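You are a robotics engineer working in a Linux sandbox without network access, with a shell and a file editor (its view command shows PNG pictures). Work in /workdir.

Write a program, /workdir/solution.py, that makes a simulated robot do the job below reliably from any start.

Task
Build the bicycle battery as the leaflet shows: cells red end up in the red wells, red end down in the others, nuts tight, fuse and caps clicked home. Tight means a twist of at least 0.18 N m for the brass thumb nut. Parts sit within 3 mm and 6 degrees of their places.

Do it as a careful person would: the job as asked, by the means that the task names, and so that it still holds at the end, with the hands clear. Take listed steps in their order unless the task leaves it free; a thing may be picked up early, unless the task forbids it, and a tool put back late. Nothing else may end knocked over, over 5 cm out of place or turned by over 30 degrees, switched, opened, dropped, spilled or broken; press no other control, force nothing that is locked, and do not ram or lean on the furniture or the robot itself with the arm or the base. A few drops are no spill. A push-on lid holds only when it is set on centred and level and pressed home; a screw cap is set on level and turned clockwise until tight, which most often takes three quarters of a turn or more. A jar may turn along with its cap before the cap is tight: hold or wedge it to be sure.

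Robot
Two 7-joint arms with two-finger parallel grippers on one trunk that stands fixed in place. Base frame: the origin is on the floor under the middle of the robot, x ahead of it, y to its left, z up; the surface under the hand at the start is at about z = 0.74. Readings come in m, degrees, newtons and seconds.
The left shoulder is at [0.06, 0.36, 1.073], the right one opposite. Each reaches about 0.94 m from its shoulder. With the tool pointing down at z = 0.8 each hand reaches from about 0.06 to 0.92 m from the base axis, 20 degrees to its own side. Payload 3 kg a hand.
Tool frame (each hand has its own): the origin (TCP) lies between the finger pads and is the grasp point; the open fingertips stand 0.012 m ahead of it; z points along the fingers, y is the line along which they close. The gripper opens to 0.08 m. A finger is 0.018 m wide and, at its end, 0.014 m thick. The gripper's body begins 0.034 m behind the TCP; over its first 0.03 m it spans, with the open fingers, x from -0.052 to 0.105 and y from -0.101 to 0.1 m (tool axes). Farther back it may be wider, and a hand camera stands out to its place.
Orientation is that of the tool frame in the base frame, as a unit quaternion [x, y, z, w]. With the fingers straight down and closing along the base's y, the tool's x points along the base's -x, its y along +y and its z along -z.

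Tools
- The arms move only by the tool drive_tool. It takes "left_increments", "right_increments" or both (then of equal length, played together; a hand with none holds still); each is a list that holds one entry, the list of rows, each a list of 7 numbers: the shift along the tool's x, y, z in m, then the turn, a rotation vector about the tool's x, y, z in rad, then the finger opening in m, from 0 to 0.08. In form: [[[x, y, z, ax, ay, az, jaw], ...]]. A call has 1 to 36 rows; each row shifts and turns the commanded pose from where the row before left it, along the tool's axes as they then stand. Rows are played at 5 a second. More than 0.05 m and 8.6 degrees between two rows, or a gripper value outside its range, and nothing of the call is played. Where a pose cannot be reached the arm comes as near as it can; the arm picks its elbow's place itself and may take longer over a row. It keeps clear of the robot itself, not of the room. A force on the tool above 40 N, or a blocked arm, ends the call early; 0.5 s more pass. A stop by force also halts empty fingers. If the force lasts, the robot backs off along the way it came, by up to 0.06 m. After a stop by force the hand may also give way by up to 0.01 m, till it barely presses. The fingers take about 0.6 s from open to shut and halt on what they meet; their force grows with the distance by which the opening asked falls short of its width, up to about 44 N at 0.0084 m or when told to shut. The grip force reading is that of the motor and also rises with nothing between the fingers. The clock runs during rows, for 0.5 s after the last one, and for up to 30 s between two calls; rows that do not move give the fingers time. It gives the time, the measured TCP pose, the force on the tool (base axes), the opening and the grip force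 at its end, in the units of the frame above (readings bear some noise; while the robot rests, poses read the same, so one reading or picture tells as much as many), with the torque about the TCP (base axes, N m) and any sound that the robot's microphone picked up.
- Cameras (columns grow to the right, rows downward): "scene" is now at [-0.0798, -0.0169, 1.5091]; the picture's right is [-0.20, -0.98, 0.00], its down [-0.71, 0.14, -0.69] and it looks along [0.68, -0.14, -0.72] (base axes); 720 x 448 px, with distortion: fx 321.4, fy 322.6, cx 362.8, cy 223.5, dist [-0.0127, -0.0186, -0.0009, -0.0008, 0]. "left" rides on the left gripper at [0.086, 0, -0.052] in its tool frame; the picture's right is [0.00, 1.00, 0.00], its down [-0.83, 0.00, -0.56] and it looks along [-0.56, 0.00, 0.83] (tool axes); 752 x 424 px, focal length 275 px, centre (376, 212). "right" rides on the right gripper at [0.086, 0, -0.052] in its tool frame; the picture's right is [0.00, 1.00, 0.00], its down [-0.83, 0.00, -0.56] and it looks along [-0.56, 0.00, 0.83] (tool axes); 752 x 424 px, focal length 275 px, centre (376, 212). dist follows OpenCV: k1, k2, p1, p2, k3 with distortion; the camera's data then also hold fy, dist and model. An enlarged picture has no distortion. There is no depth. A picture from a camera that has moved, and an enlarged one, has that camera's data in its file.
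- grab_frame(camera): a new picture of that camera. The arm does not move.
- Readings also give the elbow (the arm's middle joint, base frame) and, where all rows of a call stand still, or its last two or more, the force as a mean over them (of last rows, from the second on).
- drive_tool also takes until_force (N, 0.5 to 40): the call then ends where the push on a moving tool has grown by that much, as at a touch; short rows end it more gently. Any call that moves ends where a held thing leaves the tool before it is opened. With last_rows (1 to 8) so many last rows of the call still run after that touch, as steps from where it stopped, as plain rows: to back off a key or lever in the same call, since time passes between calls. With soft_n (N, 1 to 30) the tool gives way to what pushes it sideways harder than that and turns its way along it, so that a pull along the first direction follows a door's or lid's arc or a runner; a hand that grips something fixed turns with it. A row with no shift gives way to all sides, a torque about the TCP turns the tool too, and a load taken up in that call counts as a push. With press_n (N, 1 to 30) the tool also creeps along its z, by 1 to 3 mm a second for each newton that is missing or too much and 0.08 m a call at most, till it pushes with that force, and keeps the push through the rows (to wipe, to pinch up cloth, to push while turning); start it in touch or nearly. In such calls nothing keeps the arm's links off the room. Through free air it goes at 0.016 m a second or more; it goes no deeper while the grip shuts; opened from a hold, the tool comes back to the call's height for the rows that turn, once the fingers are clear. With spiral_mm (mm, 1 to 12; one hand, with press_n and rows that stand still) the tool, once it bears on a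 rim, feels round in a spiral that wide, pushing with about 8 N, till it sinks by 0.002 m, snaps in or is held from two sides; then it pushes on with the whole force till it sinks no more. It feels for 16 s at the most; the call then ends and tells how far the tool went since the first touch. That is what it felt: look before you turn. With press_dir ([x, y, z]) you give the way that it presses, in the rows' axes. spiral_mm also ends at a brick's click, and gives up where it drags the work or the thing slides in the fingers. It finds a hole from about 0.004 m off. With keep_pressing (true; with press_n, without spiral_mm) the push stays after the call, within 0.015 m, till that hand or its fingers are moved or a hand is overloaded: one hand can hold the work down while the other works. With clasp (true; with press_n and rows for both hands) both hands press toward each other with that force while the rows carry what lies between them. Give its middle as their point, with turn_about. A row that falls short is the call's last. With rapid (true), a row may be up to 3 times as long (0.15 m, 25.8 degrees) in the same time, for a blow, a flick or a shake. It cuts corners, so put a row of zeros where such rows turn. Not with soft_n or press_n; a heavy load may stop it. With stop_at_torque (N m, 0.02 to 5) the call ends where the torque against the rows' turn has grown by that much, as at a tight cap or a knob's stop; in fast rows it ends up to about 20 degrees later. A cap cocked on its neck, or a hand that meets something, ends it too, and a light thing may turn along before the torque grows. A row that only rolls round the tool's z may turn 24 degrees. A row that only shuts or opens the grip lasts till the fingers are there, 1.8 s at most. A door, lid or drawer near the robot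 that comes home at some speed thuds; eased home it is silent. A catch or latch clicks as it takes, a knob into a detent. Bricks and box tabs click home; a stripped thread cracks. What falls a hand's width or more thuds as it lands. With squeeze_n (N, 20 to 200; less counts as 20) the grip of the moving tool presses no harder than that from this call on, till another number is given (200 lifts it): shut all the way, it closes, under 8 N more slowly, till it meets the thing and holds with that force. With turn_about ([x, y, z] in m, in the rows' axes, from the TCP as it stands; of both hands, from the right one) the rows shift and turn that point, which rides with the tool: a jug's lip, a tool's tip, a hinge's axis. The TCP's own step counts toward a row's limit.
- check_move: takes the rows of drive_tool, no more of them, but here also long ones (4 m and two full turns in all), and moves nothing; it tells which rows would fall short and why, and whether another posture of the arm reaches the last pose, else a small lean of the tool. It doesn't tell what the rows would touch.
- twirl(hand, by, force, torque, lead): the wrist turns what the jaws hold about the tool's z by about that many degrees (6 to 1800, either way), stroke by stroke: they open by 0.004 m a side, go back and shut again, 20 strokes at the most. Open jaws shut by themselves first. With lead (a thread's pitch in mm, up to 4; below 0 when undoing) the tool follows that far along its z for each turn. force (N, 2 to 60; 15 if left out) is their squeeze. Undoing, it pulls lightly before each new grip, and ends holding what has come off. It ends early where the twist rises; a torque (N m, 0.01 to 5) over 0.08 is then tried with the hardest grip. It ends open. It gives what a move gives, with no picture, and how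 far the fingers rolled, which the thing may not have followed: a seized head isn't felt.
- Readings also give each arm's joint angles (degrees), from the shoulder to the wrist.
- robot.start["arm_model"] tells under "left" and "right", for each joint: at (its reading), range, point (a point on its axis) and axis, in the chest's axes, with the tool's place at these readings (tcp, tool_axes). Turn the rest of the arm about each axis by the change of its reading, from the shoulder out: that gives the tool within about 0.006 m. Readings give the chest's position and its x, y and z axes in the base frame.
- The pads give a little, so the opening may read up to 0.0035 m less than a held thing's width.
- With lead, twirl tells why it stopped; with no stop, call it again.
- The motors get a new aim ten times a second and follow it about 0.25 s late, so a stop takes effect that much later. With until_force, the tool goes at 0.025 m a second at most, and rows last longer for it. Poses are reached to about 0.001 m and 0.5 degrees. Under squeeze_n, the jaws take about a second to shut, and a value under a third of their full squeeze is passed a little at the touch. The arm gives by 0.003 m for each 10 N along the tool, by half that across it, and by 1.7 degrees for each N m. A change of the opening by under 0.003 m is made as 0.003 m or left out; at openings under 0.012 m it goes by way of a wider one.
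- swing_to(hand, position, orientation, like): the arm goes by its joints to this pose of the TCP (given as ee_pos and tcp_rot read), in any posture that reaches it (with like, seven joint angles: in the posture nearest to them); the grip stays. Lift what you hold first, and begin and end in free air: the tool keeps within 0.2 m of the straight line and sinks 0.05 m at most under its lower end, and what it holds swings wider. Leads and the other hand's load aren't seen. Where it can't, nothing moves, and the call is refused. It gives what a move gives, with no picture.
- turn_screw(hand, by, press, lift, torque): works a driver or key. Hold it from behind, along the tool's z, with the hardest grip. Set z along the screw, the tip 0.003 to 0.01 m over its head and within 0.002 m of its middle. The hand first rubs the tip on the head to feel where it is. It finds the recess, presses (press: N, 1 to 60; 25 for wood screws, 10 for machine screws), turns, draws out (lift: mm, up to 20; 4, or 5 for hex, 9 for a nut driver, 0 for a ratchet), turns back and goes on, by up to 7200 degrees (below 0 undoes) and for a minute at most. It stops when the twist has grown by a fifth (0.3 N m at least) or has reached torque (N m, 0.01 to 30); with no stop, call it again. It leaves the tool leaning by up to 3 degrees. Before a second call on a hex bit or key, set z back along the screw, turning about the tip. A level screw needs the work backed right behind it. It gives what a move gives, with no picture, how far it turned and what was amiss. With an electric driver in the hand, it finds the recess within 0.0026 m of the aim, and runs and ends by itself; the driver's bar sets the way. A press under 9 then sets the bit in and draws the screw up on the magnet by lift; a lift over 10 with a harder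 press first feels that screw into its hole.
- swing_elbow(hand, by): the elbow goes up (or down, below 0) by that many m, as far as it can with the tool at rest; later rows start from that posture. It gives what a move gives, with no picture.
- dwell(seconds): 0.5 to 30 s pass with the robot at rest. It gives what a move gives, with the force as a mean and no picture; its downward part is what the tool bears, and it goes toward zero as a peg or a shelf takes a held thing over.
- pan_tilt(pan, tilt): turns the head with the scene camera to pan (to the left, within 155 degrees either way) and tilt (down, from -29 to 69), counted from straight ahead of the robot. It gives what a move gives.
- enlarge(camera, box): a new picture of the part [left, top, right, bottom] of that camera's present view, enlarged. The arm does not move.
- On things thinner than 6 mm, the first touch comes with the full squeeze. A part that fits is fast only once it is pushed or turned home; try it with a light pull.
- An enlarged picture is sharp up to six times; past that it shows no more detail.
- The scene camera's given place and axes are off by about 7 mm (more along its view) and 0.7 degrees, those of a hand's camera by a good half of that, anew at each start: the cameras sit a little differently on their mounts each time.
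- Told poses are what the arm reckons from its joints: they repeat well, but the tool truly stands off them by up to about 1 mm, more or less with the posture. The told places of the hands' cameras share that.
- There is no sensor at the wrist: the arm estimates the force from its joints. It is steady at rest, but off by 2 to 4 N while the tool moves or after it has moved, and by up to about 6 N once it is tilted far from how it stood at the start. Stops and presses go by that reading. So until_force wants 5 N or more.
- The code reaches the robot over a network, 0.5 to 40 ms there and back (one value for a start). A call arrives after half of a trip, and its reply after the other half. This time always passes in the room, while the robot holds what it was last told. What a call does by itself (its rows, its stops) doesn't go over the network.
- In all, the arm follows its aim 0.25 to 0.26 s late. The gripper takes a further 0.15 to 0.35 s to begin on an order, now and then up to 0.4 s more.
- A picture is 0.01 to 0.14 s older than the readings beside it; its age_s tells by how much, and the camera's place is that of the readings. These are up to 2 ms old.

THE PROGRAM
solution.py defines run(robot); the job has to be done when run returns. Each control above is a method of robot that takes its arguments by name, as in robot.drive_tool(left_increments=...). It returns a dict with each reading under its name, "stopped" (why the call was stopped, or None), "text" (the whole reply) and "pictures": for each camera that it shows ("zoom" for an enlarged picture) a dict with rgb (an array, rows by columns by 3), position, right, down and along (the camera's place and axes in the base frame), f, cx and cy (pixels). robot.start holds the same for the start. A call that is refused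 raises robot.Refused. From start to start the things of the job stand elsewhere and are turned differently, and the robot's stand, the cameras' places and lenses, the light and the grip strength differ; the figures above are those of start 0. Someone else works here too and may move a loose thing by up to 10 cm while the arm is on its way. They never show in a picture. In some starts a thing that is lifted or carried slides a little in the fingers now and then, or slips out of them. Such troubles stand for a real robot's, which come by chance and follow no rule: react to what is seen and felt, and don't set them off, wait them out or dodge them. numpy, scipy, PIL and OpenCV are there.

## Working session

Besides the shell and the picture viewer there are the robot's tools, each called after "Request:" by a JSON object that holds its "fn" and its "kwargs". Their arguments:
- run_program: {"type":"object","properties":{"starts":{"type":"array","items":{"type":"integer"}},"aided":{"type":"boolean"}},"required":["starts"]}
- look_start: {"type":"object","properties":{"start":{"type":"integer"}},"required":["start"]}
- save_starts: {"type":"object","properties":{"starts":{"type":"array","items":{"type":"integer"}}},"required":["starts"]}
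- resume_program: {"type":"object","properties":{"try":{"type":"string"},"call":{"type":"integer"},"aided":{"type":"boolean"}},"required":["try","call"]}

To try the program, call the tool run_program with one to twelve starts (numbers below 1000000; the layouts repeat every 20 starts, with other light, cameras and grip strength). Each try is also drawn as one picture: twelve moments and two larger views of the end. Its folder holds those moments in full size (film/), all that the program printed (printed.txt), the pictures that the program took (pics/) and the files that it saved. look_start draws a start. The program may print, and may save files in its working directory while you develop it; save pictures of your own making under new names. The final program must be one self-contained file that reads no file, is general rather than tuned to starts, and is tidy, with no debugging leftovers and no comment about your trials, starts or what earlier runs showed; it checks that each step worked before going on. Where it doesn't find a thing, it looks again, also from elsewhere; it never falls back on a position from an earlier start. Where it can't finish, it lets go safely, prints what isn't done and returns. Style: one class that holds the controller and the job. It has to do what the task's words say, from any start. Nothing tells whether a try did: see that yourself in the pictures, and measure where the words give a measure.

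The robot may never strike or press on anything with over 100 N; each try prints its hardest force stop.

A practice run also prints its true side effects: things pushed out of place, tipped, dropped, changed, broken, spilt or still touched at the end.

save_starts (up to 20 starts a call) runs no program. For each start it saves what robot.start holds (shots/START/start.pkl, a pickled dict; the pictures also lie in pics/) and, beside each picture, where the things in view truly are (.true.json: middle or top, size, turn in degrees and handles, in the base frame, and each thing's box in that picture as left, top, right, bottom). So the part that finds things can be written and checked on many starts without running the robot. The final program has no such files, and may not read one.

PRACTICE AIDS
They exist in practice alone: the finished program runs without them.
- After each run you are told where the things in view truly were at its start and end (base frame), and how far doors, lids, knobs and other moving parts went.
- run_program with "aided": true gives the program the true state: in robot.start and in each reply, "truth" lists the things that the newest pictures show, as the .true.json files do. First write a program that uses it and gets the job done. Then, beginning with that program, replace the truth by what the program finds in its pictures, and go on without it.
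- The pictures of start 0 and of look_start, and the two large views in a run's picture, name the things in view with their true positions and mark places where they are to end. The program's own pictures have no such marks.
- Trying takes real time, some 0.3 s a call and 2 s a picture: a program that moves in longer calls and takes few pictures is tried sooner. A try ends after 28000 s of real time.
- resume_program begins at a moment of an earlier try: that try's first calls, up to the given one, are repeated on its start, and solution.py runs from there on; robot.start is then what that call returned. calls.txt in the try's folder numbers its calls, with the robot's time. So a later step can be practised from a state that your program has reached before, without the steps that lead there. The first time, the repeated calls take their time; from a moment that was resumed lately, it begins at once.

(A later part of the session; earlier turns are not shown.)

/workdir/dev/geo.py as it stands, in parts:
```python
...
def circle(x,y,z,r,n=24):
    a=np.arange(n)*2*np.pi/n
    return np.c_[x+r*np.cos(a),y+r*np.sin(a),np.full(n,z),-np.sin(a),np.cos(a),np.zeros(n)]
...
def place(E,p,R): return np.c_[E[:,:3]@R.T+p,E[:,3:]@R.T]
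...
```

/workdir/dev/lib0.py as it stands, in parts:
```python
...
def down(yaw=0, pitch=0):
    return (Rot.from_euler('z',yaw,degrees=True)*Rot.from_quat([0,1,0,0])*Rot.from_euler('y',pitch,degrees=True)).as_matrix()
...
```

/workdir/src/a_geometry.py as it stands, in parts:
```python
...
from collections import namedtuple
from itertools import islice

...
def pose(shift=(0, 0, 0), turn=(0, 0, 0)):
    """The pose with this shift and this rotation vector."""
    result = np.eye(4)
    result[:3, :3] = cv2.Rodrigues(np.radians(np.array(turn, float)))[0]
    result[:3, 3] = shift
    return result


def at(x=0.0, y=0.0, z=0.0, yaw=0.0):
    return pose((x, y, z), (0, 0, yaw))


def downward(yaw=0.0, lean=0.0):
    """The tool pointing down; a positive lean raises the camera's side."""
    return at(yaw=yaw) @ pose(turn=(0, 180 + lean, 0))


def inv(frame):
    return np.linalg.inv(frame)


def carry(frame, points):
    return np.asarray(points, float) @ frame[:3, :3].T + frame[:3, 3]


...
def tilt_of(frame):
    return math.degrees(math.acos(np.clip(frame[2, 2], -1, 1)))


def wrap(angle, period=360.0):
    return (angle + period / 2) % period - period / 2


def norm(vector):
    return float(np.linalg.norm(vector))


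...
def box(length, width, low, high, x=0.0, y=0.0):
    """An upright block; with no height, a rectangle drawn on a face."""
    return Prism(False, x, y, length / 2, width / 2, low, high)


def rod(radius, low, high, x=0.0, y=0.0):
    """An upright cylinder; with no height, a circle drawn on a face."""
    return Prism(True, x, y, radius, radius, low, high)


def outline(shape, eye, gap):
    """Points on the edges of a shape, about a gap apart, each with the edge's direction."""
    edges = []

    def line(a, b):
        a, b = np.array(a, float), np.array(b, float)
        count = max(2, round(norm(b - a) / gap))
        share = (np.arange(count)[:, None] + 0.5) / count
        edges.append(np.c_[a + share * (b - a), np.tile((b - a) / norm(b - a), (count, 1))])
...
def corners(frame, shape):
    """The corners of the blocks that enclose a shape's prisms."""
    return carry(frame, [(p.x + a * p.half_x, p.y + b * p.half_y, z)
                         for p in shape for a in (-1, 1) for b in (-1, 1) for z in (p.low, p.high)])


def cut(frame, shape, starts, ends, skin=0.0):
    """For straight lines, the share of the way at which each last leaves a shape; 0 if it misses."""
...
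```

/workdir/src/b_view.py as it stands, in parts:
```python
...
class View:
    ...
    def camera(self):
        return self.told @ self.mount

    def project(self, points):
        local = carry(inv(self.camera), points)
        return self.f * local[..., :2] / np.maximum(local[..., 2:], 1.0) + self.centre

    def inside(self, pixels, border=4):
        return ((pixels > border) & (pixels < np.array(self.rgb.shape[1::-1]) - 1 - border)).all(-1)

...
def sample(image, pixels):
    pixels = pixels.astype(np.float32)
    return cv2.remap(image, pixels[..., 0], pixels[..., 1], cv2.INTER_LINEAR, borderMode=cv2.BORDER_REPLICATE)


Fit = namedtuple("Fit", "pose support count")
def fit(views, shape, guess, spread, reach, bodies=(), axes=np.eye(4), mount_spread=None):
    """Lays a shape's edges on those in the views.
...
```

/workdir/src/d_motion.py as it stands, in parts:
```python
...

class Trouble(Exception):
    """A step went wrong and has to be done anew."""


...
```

View /workdir/v/a.png

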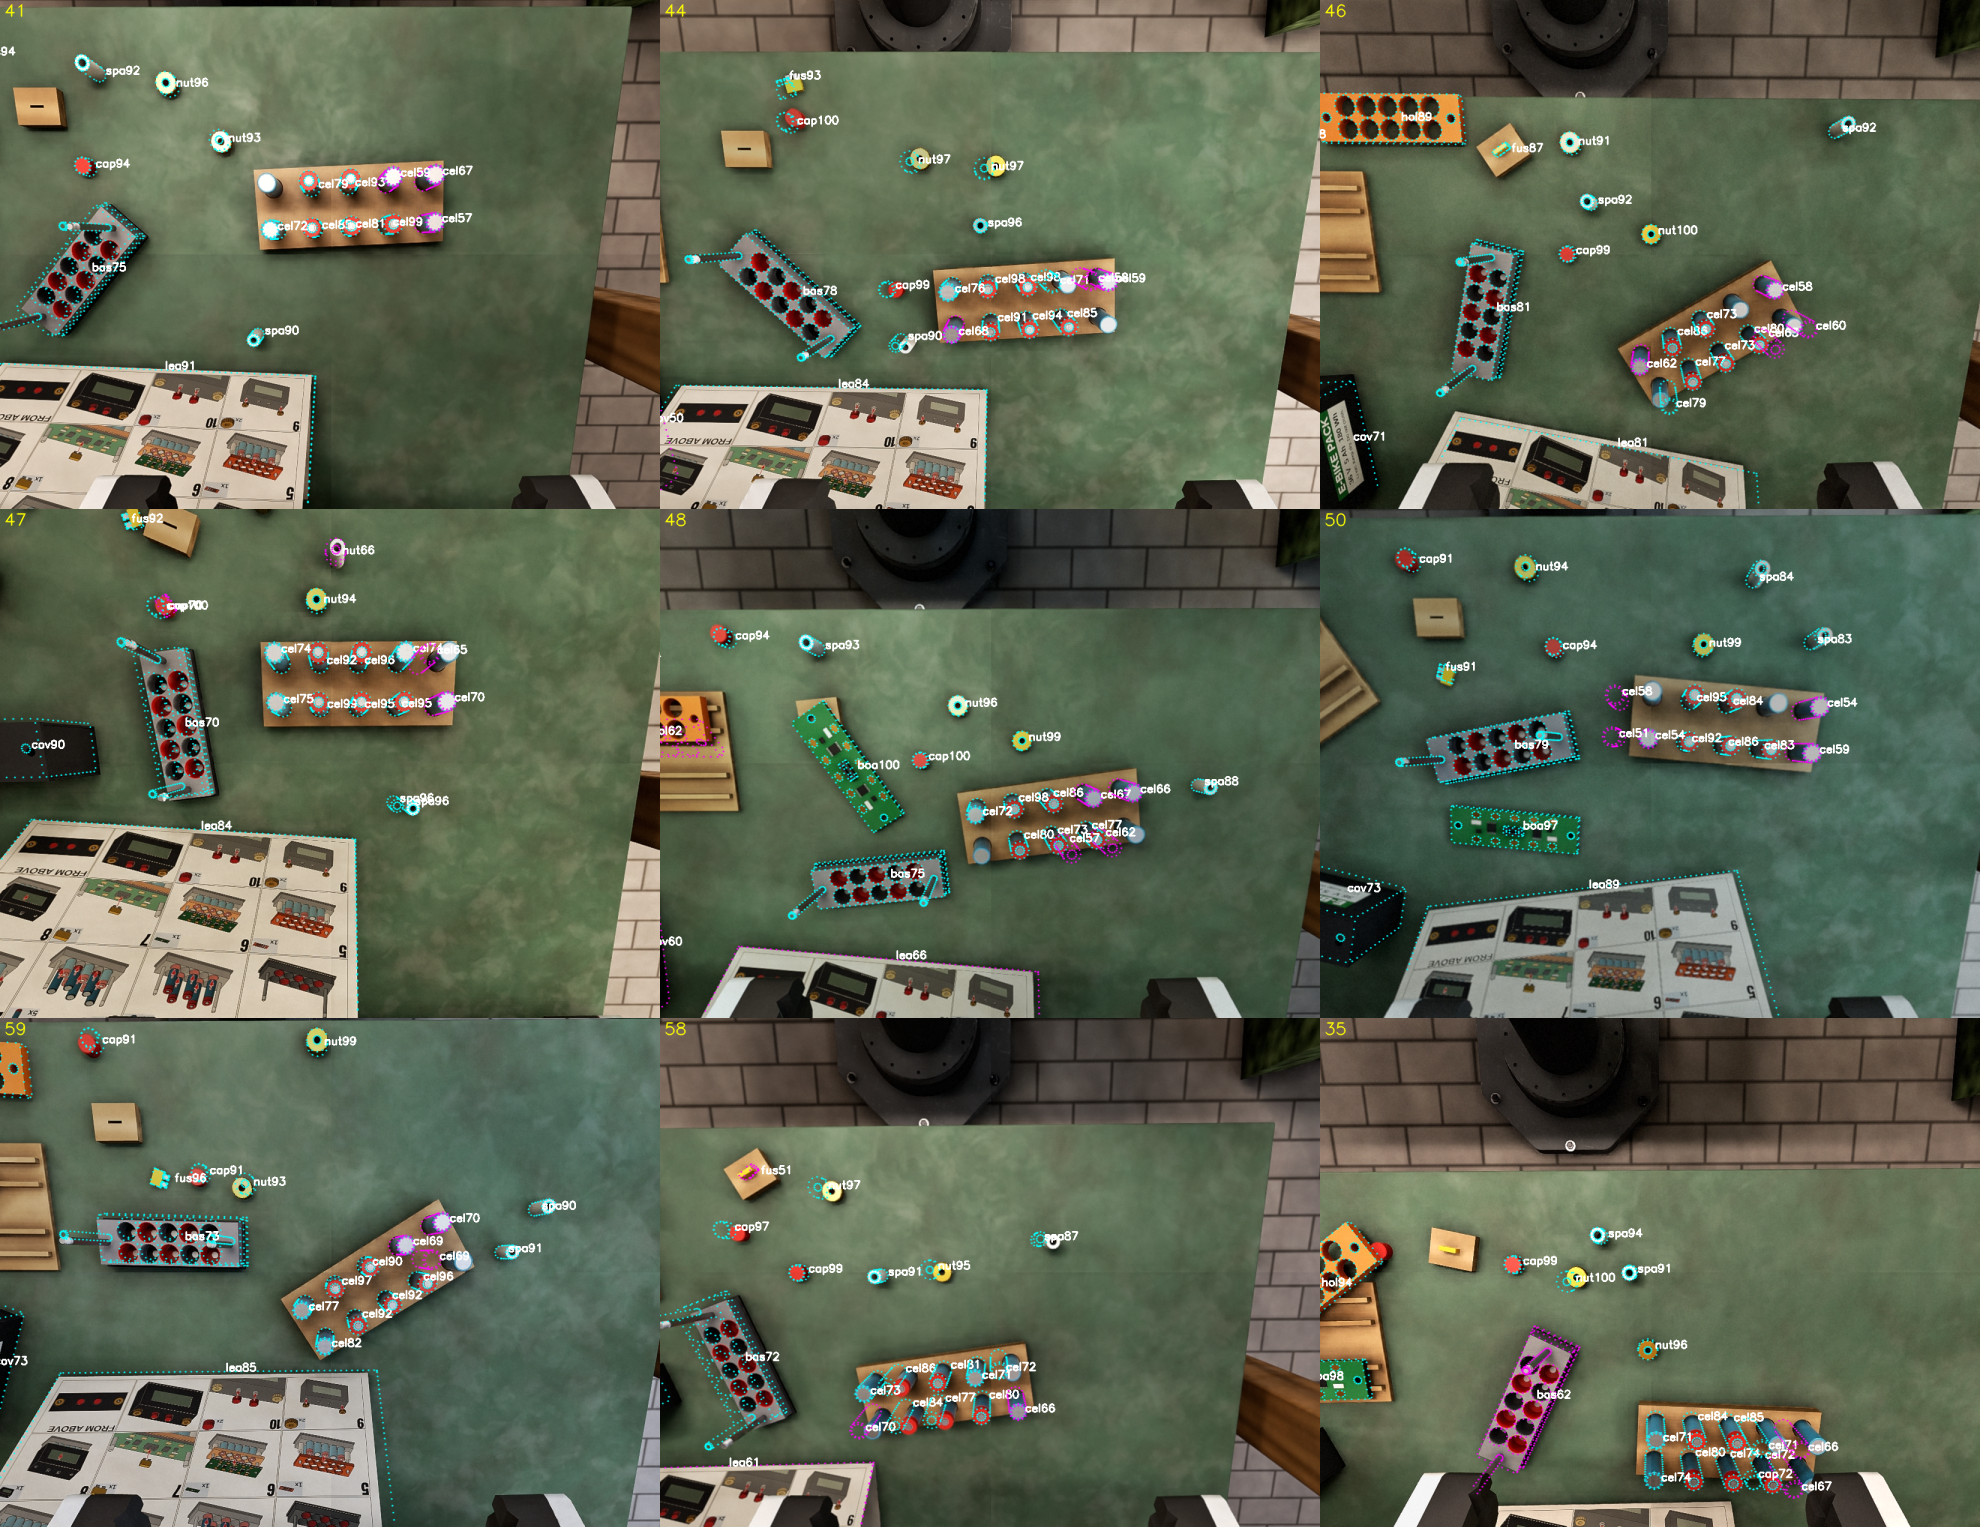

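```bash
cd /workdir; rm src/c_survey.py; cat > src/c_parts.py <<'E'
# ------------------------------------------------------------------------------------- the hand

HANDS = ("left", "right")
LENS = np.array([[0, -0.8290, -0.5592, 86], [1, 0, 0, 0], [0, -0.5592, 0.8290, -52], [0, 0, 0, 1]])
LENS_F, LENS_SIZE = 275.0, np.array([752, 424])
ENDS = (-1, 1)


def fingers(jaw, margin=0.0):
    """The two fingers in the tool frame."""
    return [box(width + 2 * margin, thick + 2 * margin, low, high + margin, y=side * (jaw + thick) / 2)
            for side in ENDS for width, thick, low, high in ((18, 14, -8, 12), (21, 26, -40, -8))]


def hand_points(jaw):
    """Points on the fingers, the gripper's body, its camera and the wrist, with a little room."""
    points = [(x, side * (jaw / 2 + y), z) for side in ENDS for x in (-8, 0, 8)
              for y, z in ((0, 13), (6, 13), (12, 13), (14, 6), (0, 0), (17, -4), (22, -12), (26, -24))]
    points += grid(range(-24, 25, 8), np.linspace(-100, 100, 26), [-30])
    points += grid(range(-52, -30, 7), range(-48, 49, 8), [-41])
    points += grid(range(56, 106, 7), range(-24, 25, 8), [-43]) + grid([110], range(-24, 25, 8), (-55, -70))
    points += grid((-32, 32), np.linspace(-100, 100, 26), [-50]) + grid((-24, 0, 24), (-104, 104), (-50, -80))
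    points += ring(62, -75, 32) + ring(65, -130, 24) + ring(130, -200, 32)
    return np.array(points, float)


# ------------------------------------------------------------------------------------- the parts

TABLE, WOOD_TOP = 740.0, 757.0
PITCH, STUD_X, POST_X = 25.0, 74.0, 21.0
WELLS = [(PITCH * (a - 2), PITCH * (b - 0.5), (a + b) % 2 == 0) for a in range(5) for b in range(2)]

SHAPE = {
    "leaflet": [box(431, 322, -2, 0, y=161)],
    "base": [box(176, 59, 0, 7.8), box(169.3, 52.7, 7.8, 30)]
            + [rod(3.95, 30, 120.8, e * STUD_X) for e in ENDS] + [rod(3.05, 122, 122, e * STUD_X) for e in ENDS]
            + [rod(11.8 if red else 11.45, 30, 30, x, y) for x, y, red in WELLS],
    "red cell": [rod(10.5, 0.8, 68.4), rod(8.45, -0.1, -0.1), rod(5.3, 69.3, 69.3)],
    "blue cell": [rod(10.5, 1.6, 69.2), rod(5.3, 0.7, 0.7), rod(8.45, 70, 70)],
    "spacer": [rod(8, 0, 36), rod(4.5, 0, 0), rod(4.5, 36, 36)],
    "holder": [box(169.3, 52.6, 0, 12)] + [rod(5.2, 12, 12, e * STUD_X) for e in ENDS]
              + [rod(11.7, 12, 12, x, y) for x, y, _ in WELLS],
    "board": [box(166, 48, 0, 8), box(24, 10, 8, 16), box(16, 3.3, 16, 16)]
             + [rod(4.5, 8, 8, e * STUD_X) for e in ENDS]
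             + [box(10.3, 7.4, 8.2, 8.2, PITCH * k, e * 16.5) for k in range(-2, 3) for e in ENDS],
    "fuse": [box(18.9, 5.2, 6.6, 19)] + [box(5.4, 0.8, 0, 6.6, e * 4.6) for e in ENDS],
    "cover": [box(176, 59.6, 0, 107)] + [rod(4.4, 107, 107, e * STUD_X) for e in ENDS]
             + [rod(r, low, high, e * POST_X) for e in ENDS
                for r, low, high in ((6.35, 107, 113), (5.6, 114, 114), (2.6, 114, 114))],
    "nut": [rod(11.7, 0, 11.8), rod(4.3, -0.2, -0.2), rod(4.3, 12, 12)],
    "cap": [rod(9.8, 0, 13.2), rod(9, 14, 14)],
}

# The leaflet's steps: each part with its seat in the base's frame. A "red cell" is one that is to
# stand red end up, a "blue cell" one that is to stand red end down.
STEPS = ([("red cell", at(x, y, 8)) for x, y, red in WELLS if red]
         + [("blue cell", at(x, y, 8)) for x, y, red in WELLS if not red]
         + [("spacer", at(e * STUD_X, 0, 30)) for e in ENDS]
         + [("holder", at(z=66)), ("board", at(z=78)), ("fuse", at(z=87.4)), ("cover", at(z=8))]
         + [("nut", at(e * STUD_X, 0, 115)) for e in ENDS]
         + [("cap", at(e * POST_X, 0, 115)) for e in ENDS])

# How a part is handled. height: the grasp point over its underside; play: the room around it in
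# the open jaws; slack: how much higher it may be taken; entry: how far over its seat it first
# meets the battery; drop: how far over its seat it may be let go; lean: how far the tool may lean
# at the seat; aside: how far it is held to the side so that the camera sees the battery.
Handling = namedtuple("Handling", "height play squeeze slack entry drop lean aside")
HANDLING = {
    "red cell": Handling(69, 10, 30, 1, 22, 17, 25, 0),
    "blue cell": Handling(69, 10, 30, 1, 22, 17, 25, 0),
    "spacer": Handling(39, 12, 30, 1, 92, 45, 25, 0),
    "holder": Handling(13.5, 10, 30, 5, 56, 8, 30, 115),
    "board": Handling(21, 10, 30, 1, 44, 4, 25, 115),
    "fuse": Handling(20, 12, 40, 2.5, 7, 6, 50, 0),
    "cover": Handling(101, 18, 40, 1, 82, 1, 25, 170),
    "nut": Handling(13.5, 12, 40, 1, 7, 1, 4, 0),
    "cap": Handling(14, 12, 30, 1, 7, 1, 12, 0),
}


def symmetries(kind):
    """The turns about its own z that leave a part as it is."""
    return [at(yaw=yaw) for yaw in range(0, 360, 15 if SHAPE[kind][0].round else 180)]


Grip = namedtuple("Grip", "tool width cost")


def grips(kind):
    """The ways to hold a part: the tool's pose in the part's frame, the jaws' width, a cost."""
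    body, height = SHAPE[kind][kind == "board"], HANDLING[kind].height
    result = []
    if body.round or kind == "fuse":
        middle = (body.low + body.high) / 2
        for lean in (0, 20, -20, 45, -45, 90, -90, 135, -135):
            z = middle + (height - middle) * max(0, math.cos(math.radians(lean)))
            result.append(Grip(at(z=z) @ downward(90, lean), 2 * body.half_x, 1 + min(abs(lean), 30) / 5))
    if not body.round:
        shifts = {"holder": (0, 25, -25, 50, -50), "cover": (0, 45, -45)}.get(kind, [0])
        rolls = (0, 11, -11, 22, -22) if kind == "holder" else [0]
        for shift, lean, roll in product(shifts, (0, 12, -12, 24, -24), rolls):
            deeper = body.half_y * abs(math.sin(math.radians(roll))) - 8 * abs(math.sin(math.radians(lean)))
            tool = at(shift, 0, height - deeper) @ pose(turn=(roll, 0, 0)) @ downward(0, lean)
            result.append(Grip(tool, 2 * body.half_y, abs(shift) / 12 + abs(lean) / 5 + abs(roll) / 1.5))
    return result


# --------------------------------------------------------------------------- how the things look

# Ranges of hue, saturation and brightness, with the table's green brought to TABLE_COLOUR.
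TABLE_COLOUR = np.array([89, 112, 88])
COLOURS = {
    "table": (72, 175, 0.08, 0.48, 0.15, 0.8),
    "green": (110, 160, 0.42, 1, 0.12, 9),
    "dark": (-60, 300, 0, 1, 0, 0.28),
    "red": (-25, 14, 0.38, 1, 0.2, 9),
    "orange": (14, 42, 0.55, 1, 0.55, 9),
    "wood": (17, 40, 0.3, 0.7, 0.3, 9),
    "brass": (20, 85, 0.12, 1, 0.3, 9),
    "yellow": (42, 78, 0.2, 1, 0.5, 9),
    "blue": (175, 225, 0.22, 1, 0.15, 9),
    "white": (-60, 300, 0, 0.24, 0.62, 9),
    "grey": (-60, 300, 0, 0.22, 0.31, 0.85),
}

# A way in which a thing may be found: its pose over a point of the table, the turns to try, how
# uncertain that pose is, and the spots at which it shows colours (after "no": doesn't show them).
Look = namedtuple("Look", "kind rest yaws spread spots")
LEVEL, RACKED, ASKEW = (6, 6, 1, 0.1, 0.1, 6), (6, 6, 3, 0.1, 0.1, 6), (8, 8, 10, 12, 12, 4)
HALF_TURN, FULL_TURN = range(0, 180, 4), range(0, 360, 15)


def sideways(kind):
    """A part lying on its side over the origin."""
    body = SHAPE[kind][0]
    return at(z=body.half_y) @ pose(turn=(90, 0, 0)) @ at(z=-(body.low + body.high) / 2)


def red_end(z):
    return {"red": ring(8, z), "white grey dark": ring(2, z, 4), "no red": ring(16, z)}


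def blue_end(z):
    return {"blue": ring(9.7, z), "white grey": ring(5, z) + ring(1, z, 4), "no white": ring(14, z)}


def cell_side(red, blue):
    return {"red": grid((-5, 5), [0], [red]), "blue": grid((-5, 5), [0], blue),
            "no red blue": grid((-17, 17), [0], (8, 35, 62))}


# What is found by one list of looks is taken out of the pictures before the next is tried.
LOOKS = [[
    Look("leaflet", pose(turn=(57, 0, 0)), range(-130, -49, 2), (12, 12, 1, 1, 1, 2), {
        "white grey": grid(range(-200, 201, 50), (6, 45), [0]) + grid((-210, 210), (25, 65), [0]),
        "table dark": grid(range(-200, 201, 50), [-14], [0]) + grid((-226, 226), (10, 40, 70), [0]),
        "no table": grid(range(-175, 176, 50), (10, 30), [0])}),
], [
    Look("base", at(), range(0, 360, 4), LEVEL, {
        "grey white": border(80, 24, 30) + grid((-68, 68), (-15, 15), [30]),
        "red": [(x, y + e * 7, 30) for x, y, red in WELLS if red for e in ENDS],
        "no red": [(x, y, 30) for x, y, red in WELLS if not red]}),
], [
    Look("cover", at(), HALF_TURN, LEVEL, {
        "dark grey": border(82, 24, 107) + grid((-45, 0, 45), [0], [107]),
        "grey white": [(x + e * POST_X, y, z) for e in ENDS for x, y, z in ring(4, 114, 4)],
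        "dark": [(x + e * POST_X, y, z) for e in ENDS for x, y, z in ring(12, 107, 4)]}),
    Look("holder", at(z=12), HALF_TURN, ASKEW, {
        "orange wood": grid((-80, -68, 68, 80), (-18, -9, 9, 18), [12])
                       + grid((-37.5, -12.5, 12.5, 37.5), (-22, 0, 22), [12]),
        "no orange": border(91, 33, 12),
        "no wood": [(x, y, 12) for x, y, _ in WELLS]}),
    Look("board", at(z=12), HALF_TURN, ASKEW, {
        "green": grid((-78, -63, 63, 78), (-18, -9, 9, 18), [8]) + grid((-37.5, -12.5, 12.5, 37.5), ENDS, [8]),
        "no green": border(90, 31, 8) + grid((-8, 0, 8), [0], [16])}),
], [
    Look("red cell", at(z=4), [0], RACKED, red_end(69.3)),
    Look("blue cell", at(z=4), [0], RACKED, blue_end(70)),
], [
    Look("spacer", at(), [0], LEVEL, {
        "white": ring(6.3, 36), "no white": ring(1, 36, 4), "no white wood": ring(12, 36)}),
    Look("nut", at(), [0], LEVEL, {
        "brass white": ring(8, 12), "dark table": ring(1, 12, 4), "table dark": ring(19, 12)}),
    Look("cap", at(), [0], LEVEL, {"red": ring(7, 14) + ring(2, 14, 4), "no red blue": ring(15, 14)}),
    Look("fuse", sideways("fuse"), FULL_TURN, LEVEL, {
        "yellow": grid((-6, 0, 6), [2.6], (9.5, 16)), "white grey": grid((-4.6, 4.6), [0], [3.5]),
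        "no yellow wood": grid((-15, 15), [2.6], [13]) + grid((-5, 5), [2.6], (0, 24))}),
    Look("fuse", at(z=8.4), FULL_TURN[:12], (6, 6, 2, 3, 2, 10), {
        "yellow": grid((-7, -3.5, 0, 3.5, 7), [0], [19]), "wood": grid((-18, 18), (-12, 0, 12), [6.6]),
        "no yellow": border(14, 10, 19)}),
], [
    Look("red cell", sideways("red cell"), FULL_TURN, LEVEL, cell_side(63, (8, 28, 48))),
    Look("blue cell", sideways("blue cell"), FULL_TURN, LEVEL, cell_side(7, (22, 42, 62))),
    Look("red cell", pose((0, 0, 70), (180, 0, 0)), [0], LEVEL, blue_end(0)),
    Look("blue cell", pose((0, 0, 70), (180, 0, 0)), [0], LEVEL, red_end(0.7)),
    Look("spacer", sideways("spacer"), FULL_TURN[:12], LEVEL, {
        "white": grid((-4, 4), [0], (4, 13, 23, 32)),
        "table dark": grid((-14, 14), [0], (6, 30)) + grid([0], [0], (-8, 44))}),
    Look("cap", sideways("cap"), FULL_TURN, LEVEL, {
        "red": grid((-7, 0, 7), [0], (3, 11)), "no red": grid((-14, 14), [0], [7]) + grid([0], [0], (-5, 19))}),
]]


E
sed -i 's/grid((-37.5, -12.5, 12.5, 37.5), ENDS, \[8\]),/grid((-37, -12, 12, 37), (-17, 17), [8]),/' src/c_parts.py
python3 - <<'E'
p='/workdir/src/a_geometry.py'; s=open(p).read()
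s=s.replace('from itertools import islice','from itertools import islice, product')
s=s.replace('''def outline(''','''def ring(radius, z, count=8):
    angles = np.linspace(0, 2 * math.pi, count, endpoint=False)
    return [(radius * math.cos(a), radius * math.sin(a), z) for a in angles]


def grid(xs, ys, zs):
    return list(product(xs, ys, zs))


def border(x, y, z):
    """Points along the sides of a rectangle with these half sizes."""
    return grid(np.linspace(-x, x, 7)[1:-1], (-y, y), [z]) + grid((-x, x), np.linspace(-y, y, 5)[1:-1], [z])


def placed(shape, frame):
    """A shape that stands upright and unturned at this place."""
    x, y, z = frame[:3, 3]
    return [p._replace(x=p.x + x, y=p.y + y, low=p.low + z, high=p.high + z) for p in shape]


def outline(''')
s=s.replace('''def wrap(''','''def slant_of(tool):
    """How far a tool leans from pointing straight down."""
    return 180 - tilt_of(tool)


def raised(frame, by):
    return at(z=by) @ frame


def wrap(''')
open(p,'w').write(s)
E
cat > src/c_survey.py <<'E'
# ------------------------------------------------------------------------------ finding the parts

CELL, MAP_CORNER, MAP_SIZE = 2.0, np.array([60.0, -760.0]), (540, 760)


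def map_index(points):
    """The row and column of the table's map under each point."""
    index = np.round((points[..., :2] - MAP_CORNER) / CELL).astype(int)
    return tuple(np.moveaxis(np.clip(index, 0, np.array(MAP_SIZE) - 1), -1, 0))


class Thing:
    """A thing of the job, where it was last seen."""

    def __init__(self, kind, frame, spread=LEVEL, shape=None, quality=1.0):
        self.kind, self.pose, self.spread, self.quality = kind, frame, spread, quality
        self.shape = shape or SHAPE[kind]

    @property
    def middle(self):
        return corners(self.pose, self.shape[:1]).mean(0)

    @property
    def body(self):
        return self.pose, self.shape

    def locate(self, views, bodies=(), reach=4.0, good=0.8):
        """Fits the thing near its pose; one that may lie askew is tried at several slants."""
        best = Fit(self.pose, 0.0, 0)
        for slant in [(0, 0), (20, 0), (-20, 0), (0, 9), (0, -9)] if self.spread is ASKEW else [(0, 0)]:
            if best.support < good:
                guess = self.pose @ pose(turn=(*slant, 0))
                best = max(best, fit(views, self.shape, guess, self.spread, reach, bodies), key=lambda f: f.support)
        return best


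class TopView:
    """The colours in a wide picture and its enlarged parts, laid out as a map of the table."""

    def __init__(self, views):
        self.views, self.labels, self.layers = views, [], {}
        wide = views[0]
        some = wide.rgb[::4, ::4].reshape(-1, 3)
        green = some[some[:, 1] > np.maximum(some[:, 0], some[:, 2]) + 3]
        gain = TABLE_COLOUR / np.median(green, 0) if len(green) > 100 else 1.0
        for view in views:
            pixels = np.mgrid[4:view.rgb.shape[0]:8, 4:view.rgb.shape[1]:8][::-1].transpose(1, 2, 0)
            same = sample(wide.rgb, (pixels - view.centre) * wide.f / view.f + wide.centre)
            exposure = np.median(same) / max(np.median(sample(view.rgb, pixels)), 1)
            self.labels.append(self.label(view.rgb * np.float32(gain * exposure)))
        self.remove([(wide.tcp, fingers(wide.jaw))])
        green = cv2.morphologyEx(self.shows(TABLE, "table"), cv2.MORPH_OPEN, np.ones((7, 7)))
        patches = [p for p in cv2.findContours(green, cv2.RETR_EXTERNAL, cv2.CHAIN_APPROX_SIMPLE)[0]
                   if cv2.contourArea(p) > 1000]
        self.table = np.zeros(MAP_SIZE, np.uint8)
        if patches:
            cv2.fillConvexPoly(self.table, cv2.convexHull(np.vstack(patches)), 1)

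    @staticmethod
    def label(rgb):
        """For each pixel a bit for each of the COLOURS that it has; the table has only the first three."""
        hsv = cv2.cvtColor(cv2.GaussianBlur(rgb, (3, 3), 0.7) / 255, cv2.COLOR_RGB2HSV)
        hsv[..., 0] = (hsv[..., 0] + 60) % 360 - 60
        labels = np.zeros(rgb.shape[:2], np.uint16)
        for bit, limits in enumerate(COLOURS.values()):
            labels[cv2.inRange(hsv, limits[::2], limits[1::2]) > 0] |= 1 << bit
        return np.where(labels & 1, labels & 7, labels)

    def remove(self, bodies):
        """Takes bodies out of the map, so that nothing else is found in their place."""
        solids = [(frame, p) for frame, shape in bodies for p in shape if p.high > p.low]
        for (view, labels), (frame, p) in product(zip(self.views, self.labels), solids):
            wider = p._replace(half_x=p.half_x + 2, half_y=p.half_y + 2)
            pixels = view.project(carry(frame, outline([wider], np.zeros(3), 6)[0]))
            cv2.fillConvexPoly(labels, cv2.convexHull(np.clip(pixels, -9999, 9999).astype(np.int32)), 0)
        self.layers = {}

    def shows(self, z, colours):
        """The map of where things at this height have one of the colours."""
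        z = 2 * round(z / 2)
        if z not in self.layers:
            self.layers[z] = np.zeros(MAP_SIZE, np.uint16)
            plane = np.array([[0, CELL, MAP_CORNER[0]], [CELL, 0, MAP_CORNER[1]], [0, 0, z], [0, 0, 1]])
            for view, labels in zip(self.views, self.labels):
                lens = np.array([[view.f, 0, view.centre[0]], [0, view.f, view.centre[1]], [0, 0, 1]])
                cv2.warpPerspective(labels, lens @ inv(view.camera)[:3] @ plane, MAP_SIZE[::-1], self.layers[z],
                                    cv2.INTER_NEAREST | cv2.WARP_INVERSE_MAP, cv2.BORDER_TRANSPARENT)
        bits = sum(1 << bit for bit, name in enumerate(COLOURS) if name in colours.split())
        return (self.layers[z] & bits > 0).astype(np.uint8)

    def matches(self, look):
        """The poses in which the colours suit a look, the best first, each with its score."""
        groups = [(colours, carry(look.rest, spots)) for colours, spots in look.spots.items()]
        pad = int(max(np.linalg.norm(spots[:, :2], axis=1).max() for _, spots in groups) / CELL) + 2
        maps = [[np.pad(self.shows(TABLE + z, colours), pad) for z in spots[:, 2]] for colours, spots in groups]
        best, turns = np.zeros(MAP_SIZE, np.float32), np.zeros(MAP_SIZE, np.float32)
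        for yaw in look.yaws:
            score = np.float32(self.table)
            for (colours, spots), shown in zip(groups, maps):
                places = np.round(carry(at(yaw=yaw), spots)[:, :2] / CELL).astype(int) + pad
                share = np.float32(1 / len(spots)) * sum(
                    one[i:i + MAP_SIZE[0], j:j + MAP_SIZE[1]] for one, (i, j) in zip(shown, places))
                score *= 1 - share if colours.startswith("no") else share
            score = cv2.GaussianBlur(score, (3, 3), 0.5)
            turns[score > best] = yaw
            best = np.maximum(best, score)
        while best.max() > 0.2:
            i, j = np.unravel_index(best.argmax(), MAP_SIZE)
            yield float(best[i, j]), at(*(MAP_CORNER + CELL * np.array([i, j])), TABLE, turns[i, j]) @ look.rest
            cv2.circle(best, (int(j), int(i)), max(6, pad // 2), 0, -1)

    def find(self, look, most, shape=None):
        """Things that may be there in this look, rated by colours, edges and how steeply they are seen."""
        for score, guess in islice(self.matches(look), most + 3):
            thing = Thing(look.kind, guess, look.spread, shape)
            found = thing.locate(self.views[1:] or self.views, reach=0.7 * look.spread[0])
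            if found.count < 20 or not self.views[0].inside(self.views[0].project(thing.middle)):
                found = thing.locate(self.views[:1], reach=0.7 * look.spread[0])
            thing.pose = found.pose
            sight = self.views[0].camera[:3, 3] - thing.middle
            thing.quality = math.sqrt(score * sight[2] / norm(sight)) * found.support
            yield thing


def find_things(tops, looks, wanted, trust, shape=None):
    """The likeliest things of these looks, up to the wanted number of each kind."""
    seen = [thing for look in looks if wanted[look.kind] > 0 for top in tops
            for thing in top.find(look, wanted[look.kind], shape)]
    chosen = []
    for thing in sorted(seen, key=lambda t: -t.quality * trust(t)):
        if (thing.quality * trust(thing) > 0.42 and wanted[thing.kind] > 0
                and all(norm((t.middle - thing.middle)[:2]) > 18 for t in chosen)):
            chosen.append(thing)
            wanted[thing.kind] -= 1
    for top in tops:
        top.remove([thing.body for thing in chosen])
    return chosen


class Terrain:
    """How high things stand over each place of the table."""

    def __init__(self, bodies, wood):
        self.height, self.widened = np.where(wood, WOOD_TOP, TABLE).astype(np.float32), {}
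        for frame, shape in bodies:
            rows, columns = map_index(corners(frame, shape))
            cells = np.mgrid[rows.min():rows.max() + 1, columns.min():columns.max() + 1].reshape(2, -1)
            feet = np.c_[MAP_CORNER + CELL * cells.T, np.full(cells.shape[1], TABLE)]
            tops = TABLE + 400 * cut(frame, shape, feet, feet + (0, 0, 400))
            self.height[tuple(cells)] = np.maximum(self.height[tuple(cells)], tops)

    def lift(self, frames, points, margin):
        """For each frame, how far it must rise for its points to be over all that is within the margin."""
        if margin not in self.widened:
            size = 2 * round(margin / CELL) + 1
            disc = cv2.getStructuringElement(cv2.MORPH_ELLIPSE, (size, size))
            self.widened[margin] = cv2.dilate(self.height, disc)
        frames = np.array(frames)
        points = points @ frames[:, :3, :3].transpose(0, 2, 1) + frames[:, None, :3, 3]
        return np.maximum((self.widened[margin][map_index(points)] - points[..., 2]).max(1), 0)


E
python3 - <<'E'
s=open('/workdir/src/d_motion.py').read()
open('/workdir/src/d_arm.py','w').write(s[:s.index('class Trouble')].lstrip('\n'))
E
rm src/d_motion.py; grep -n "distance\|hidden" src/*.py | head
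```

```text
src/b_view.py:28:        """Which points lie in the picture, hidden neither by the fingers nor by the bodies."""
```

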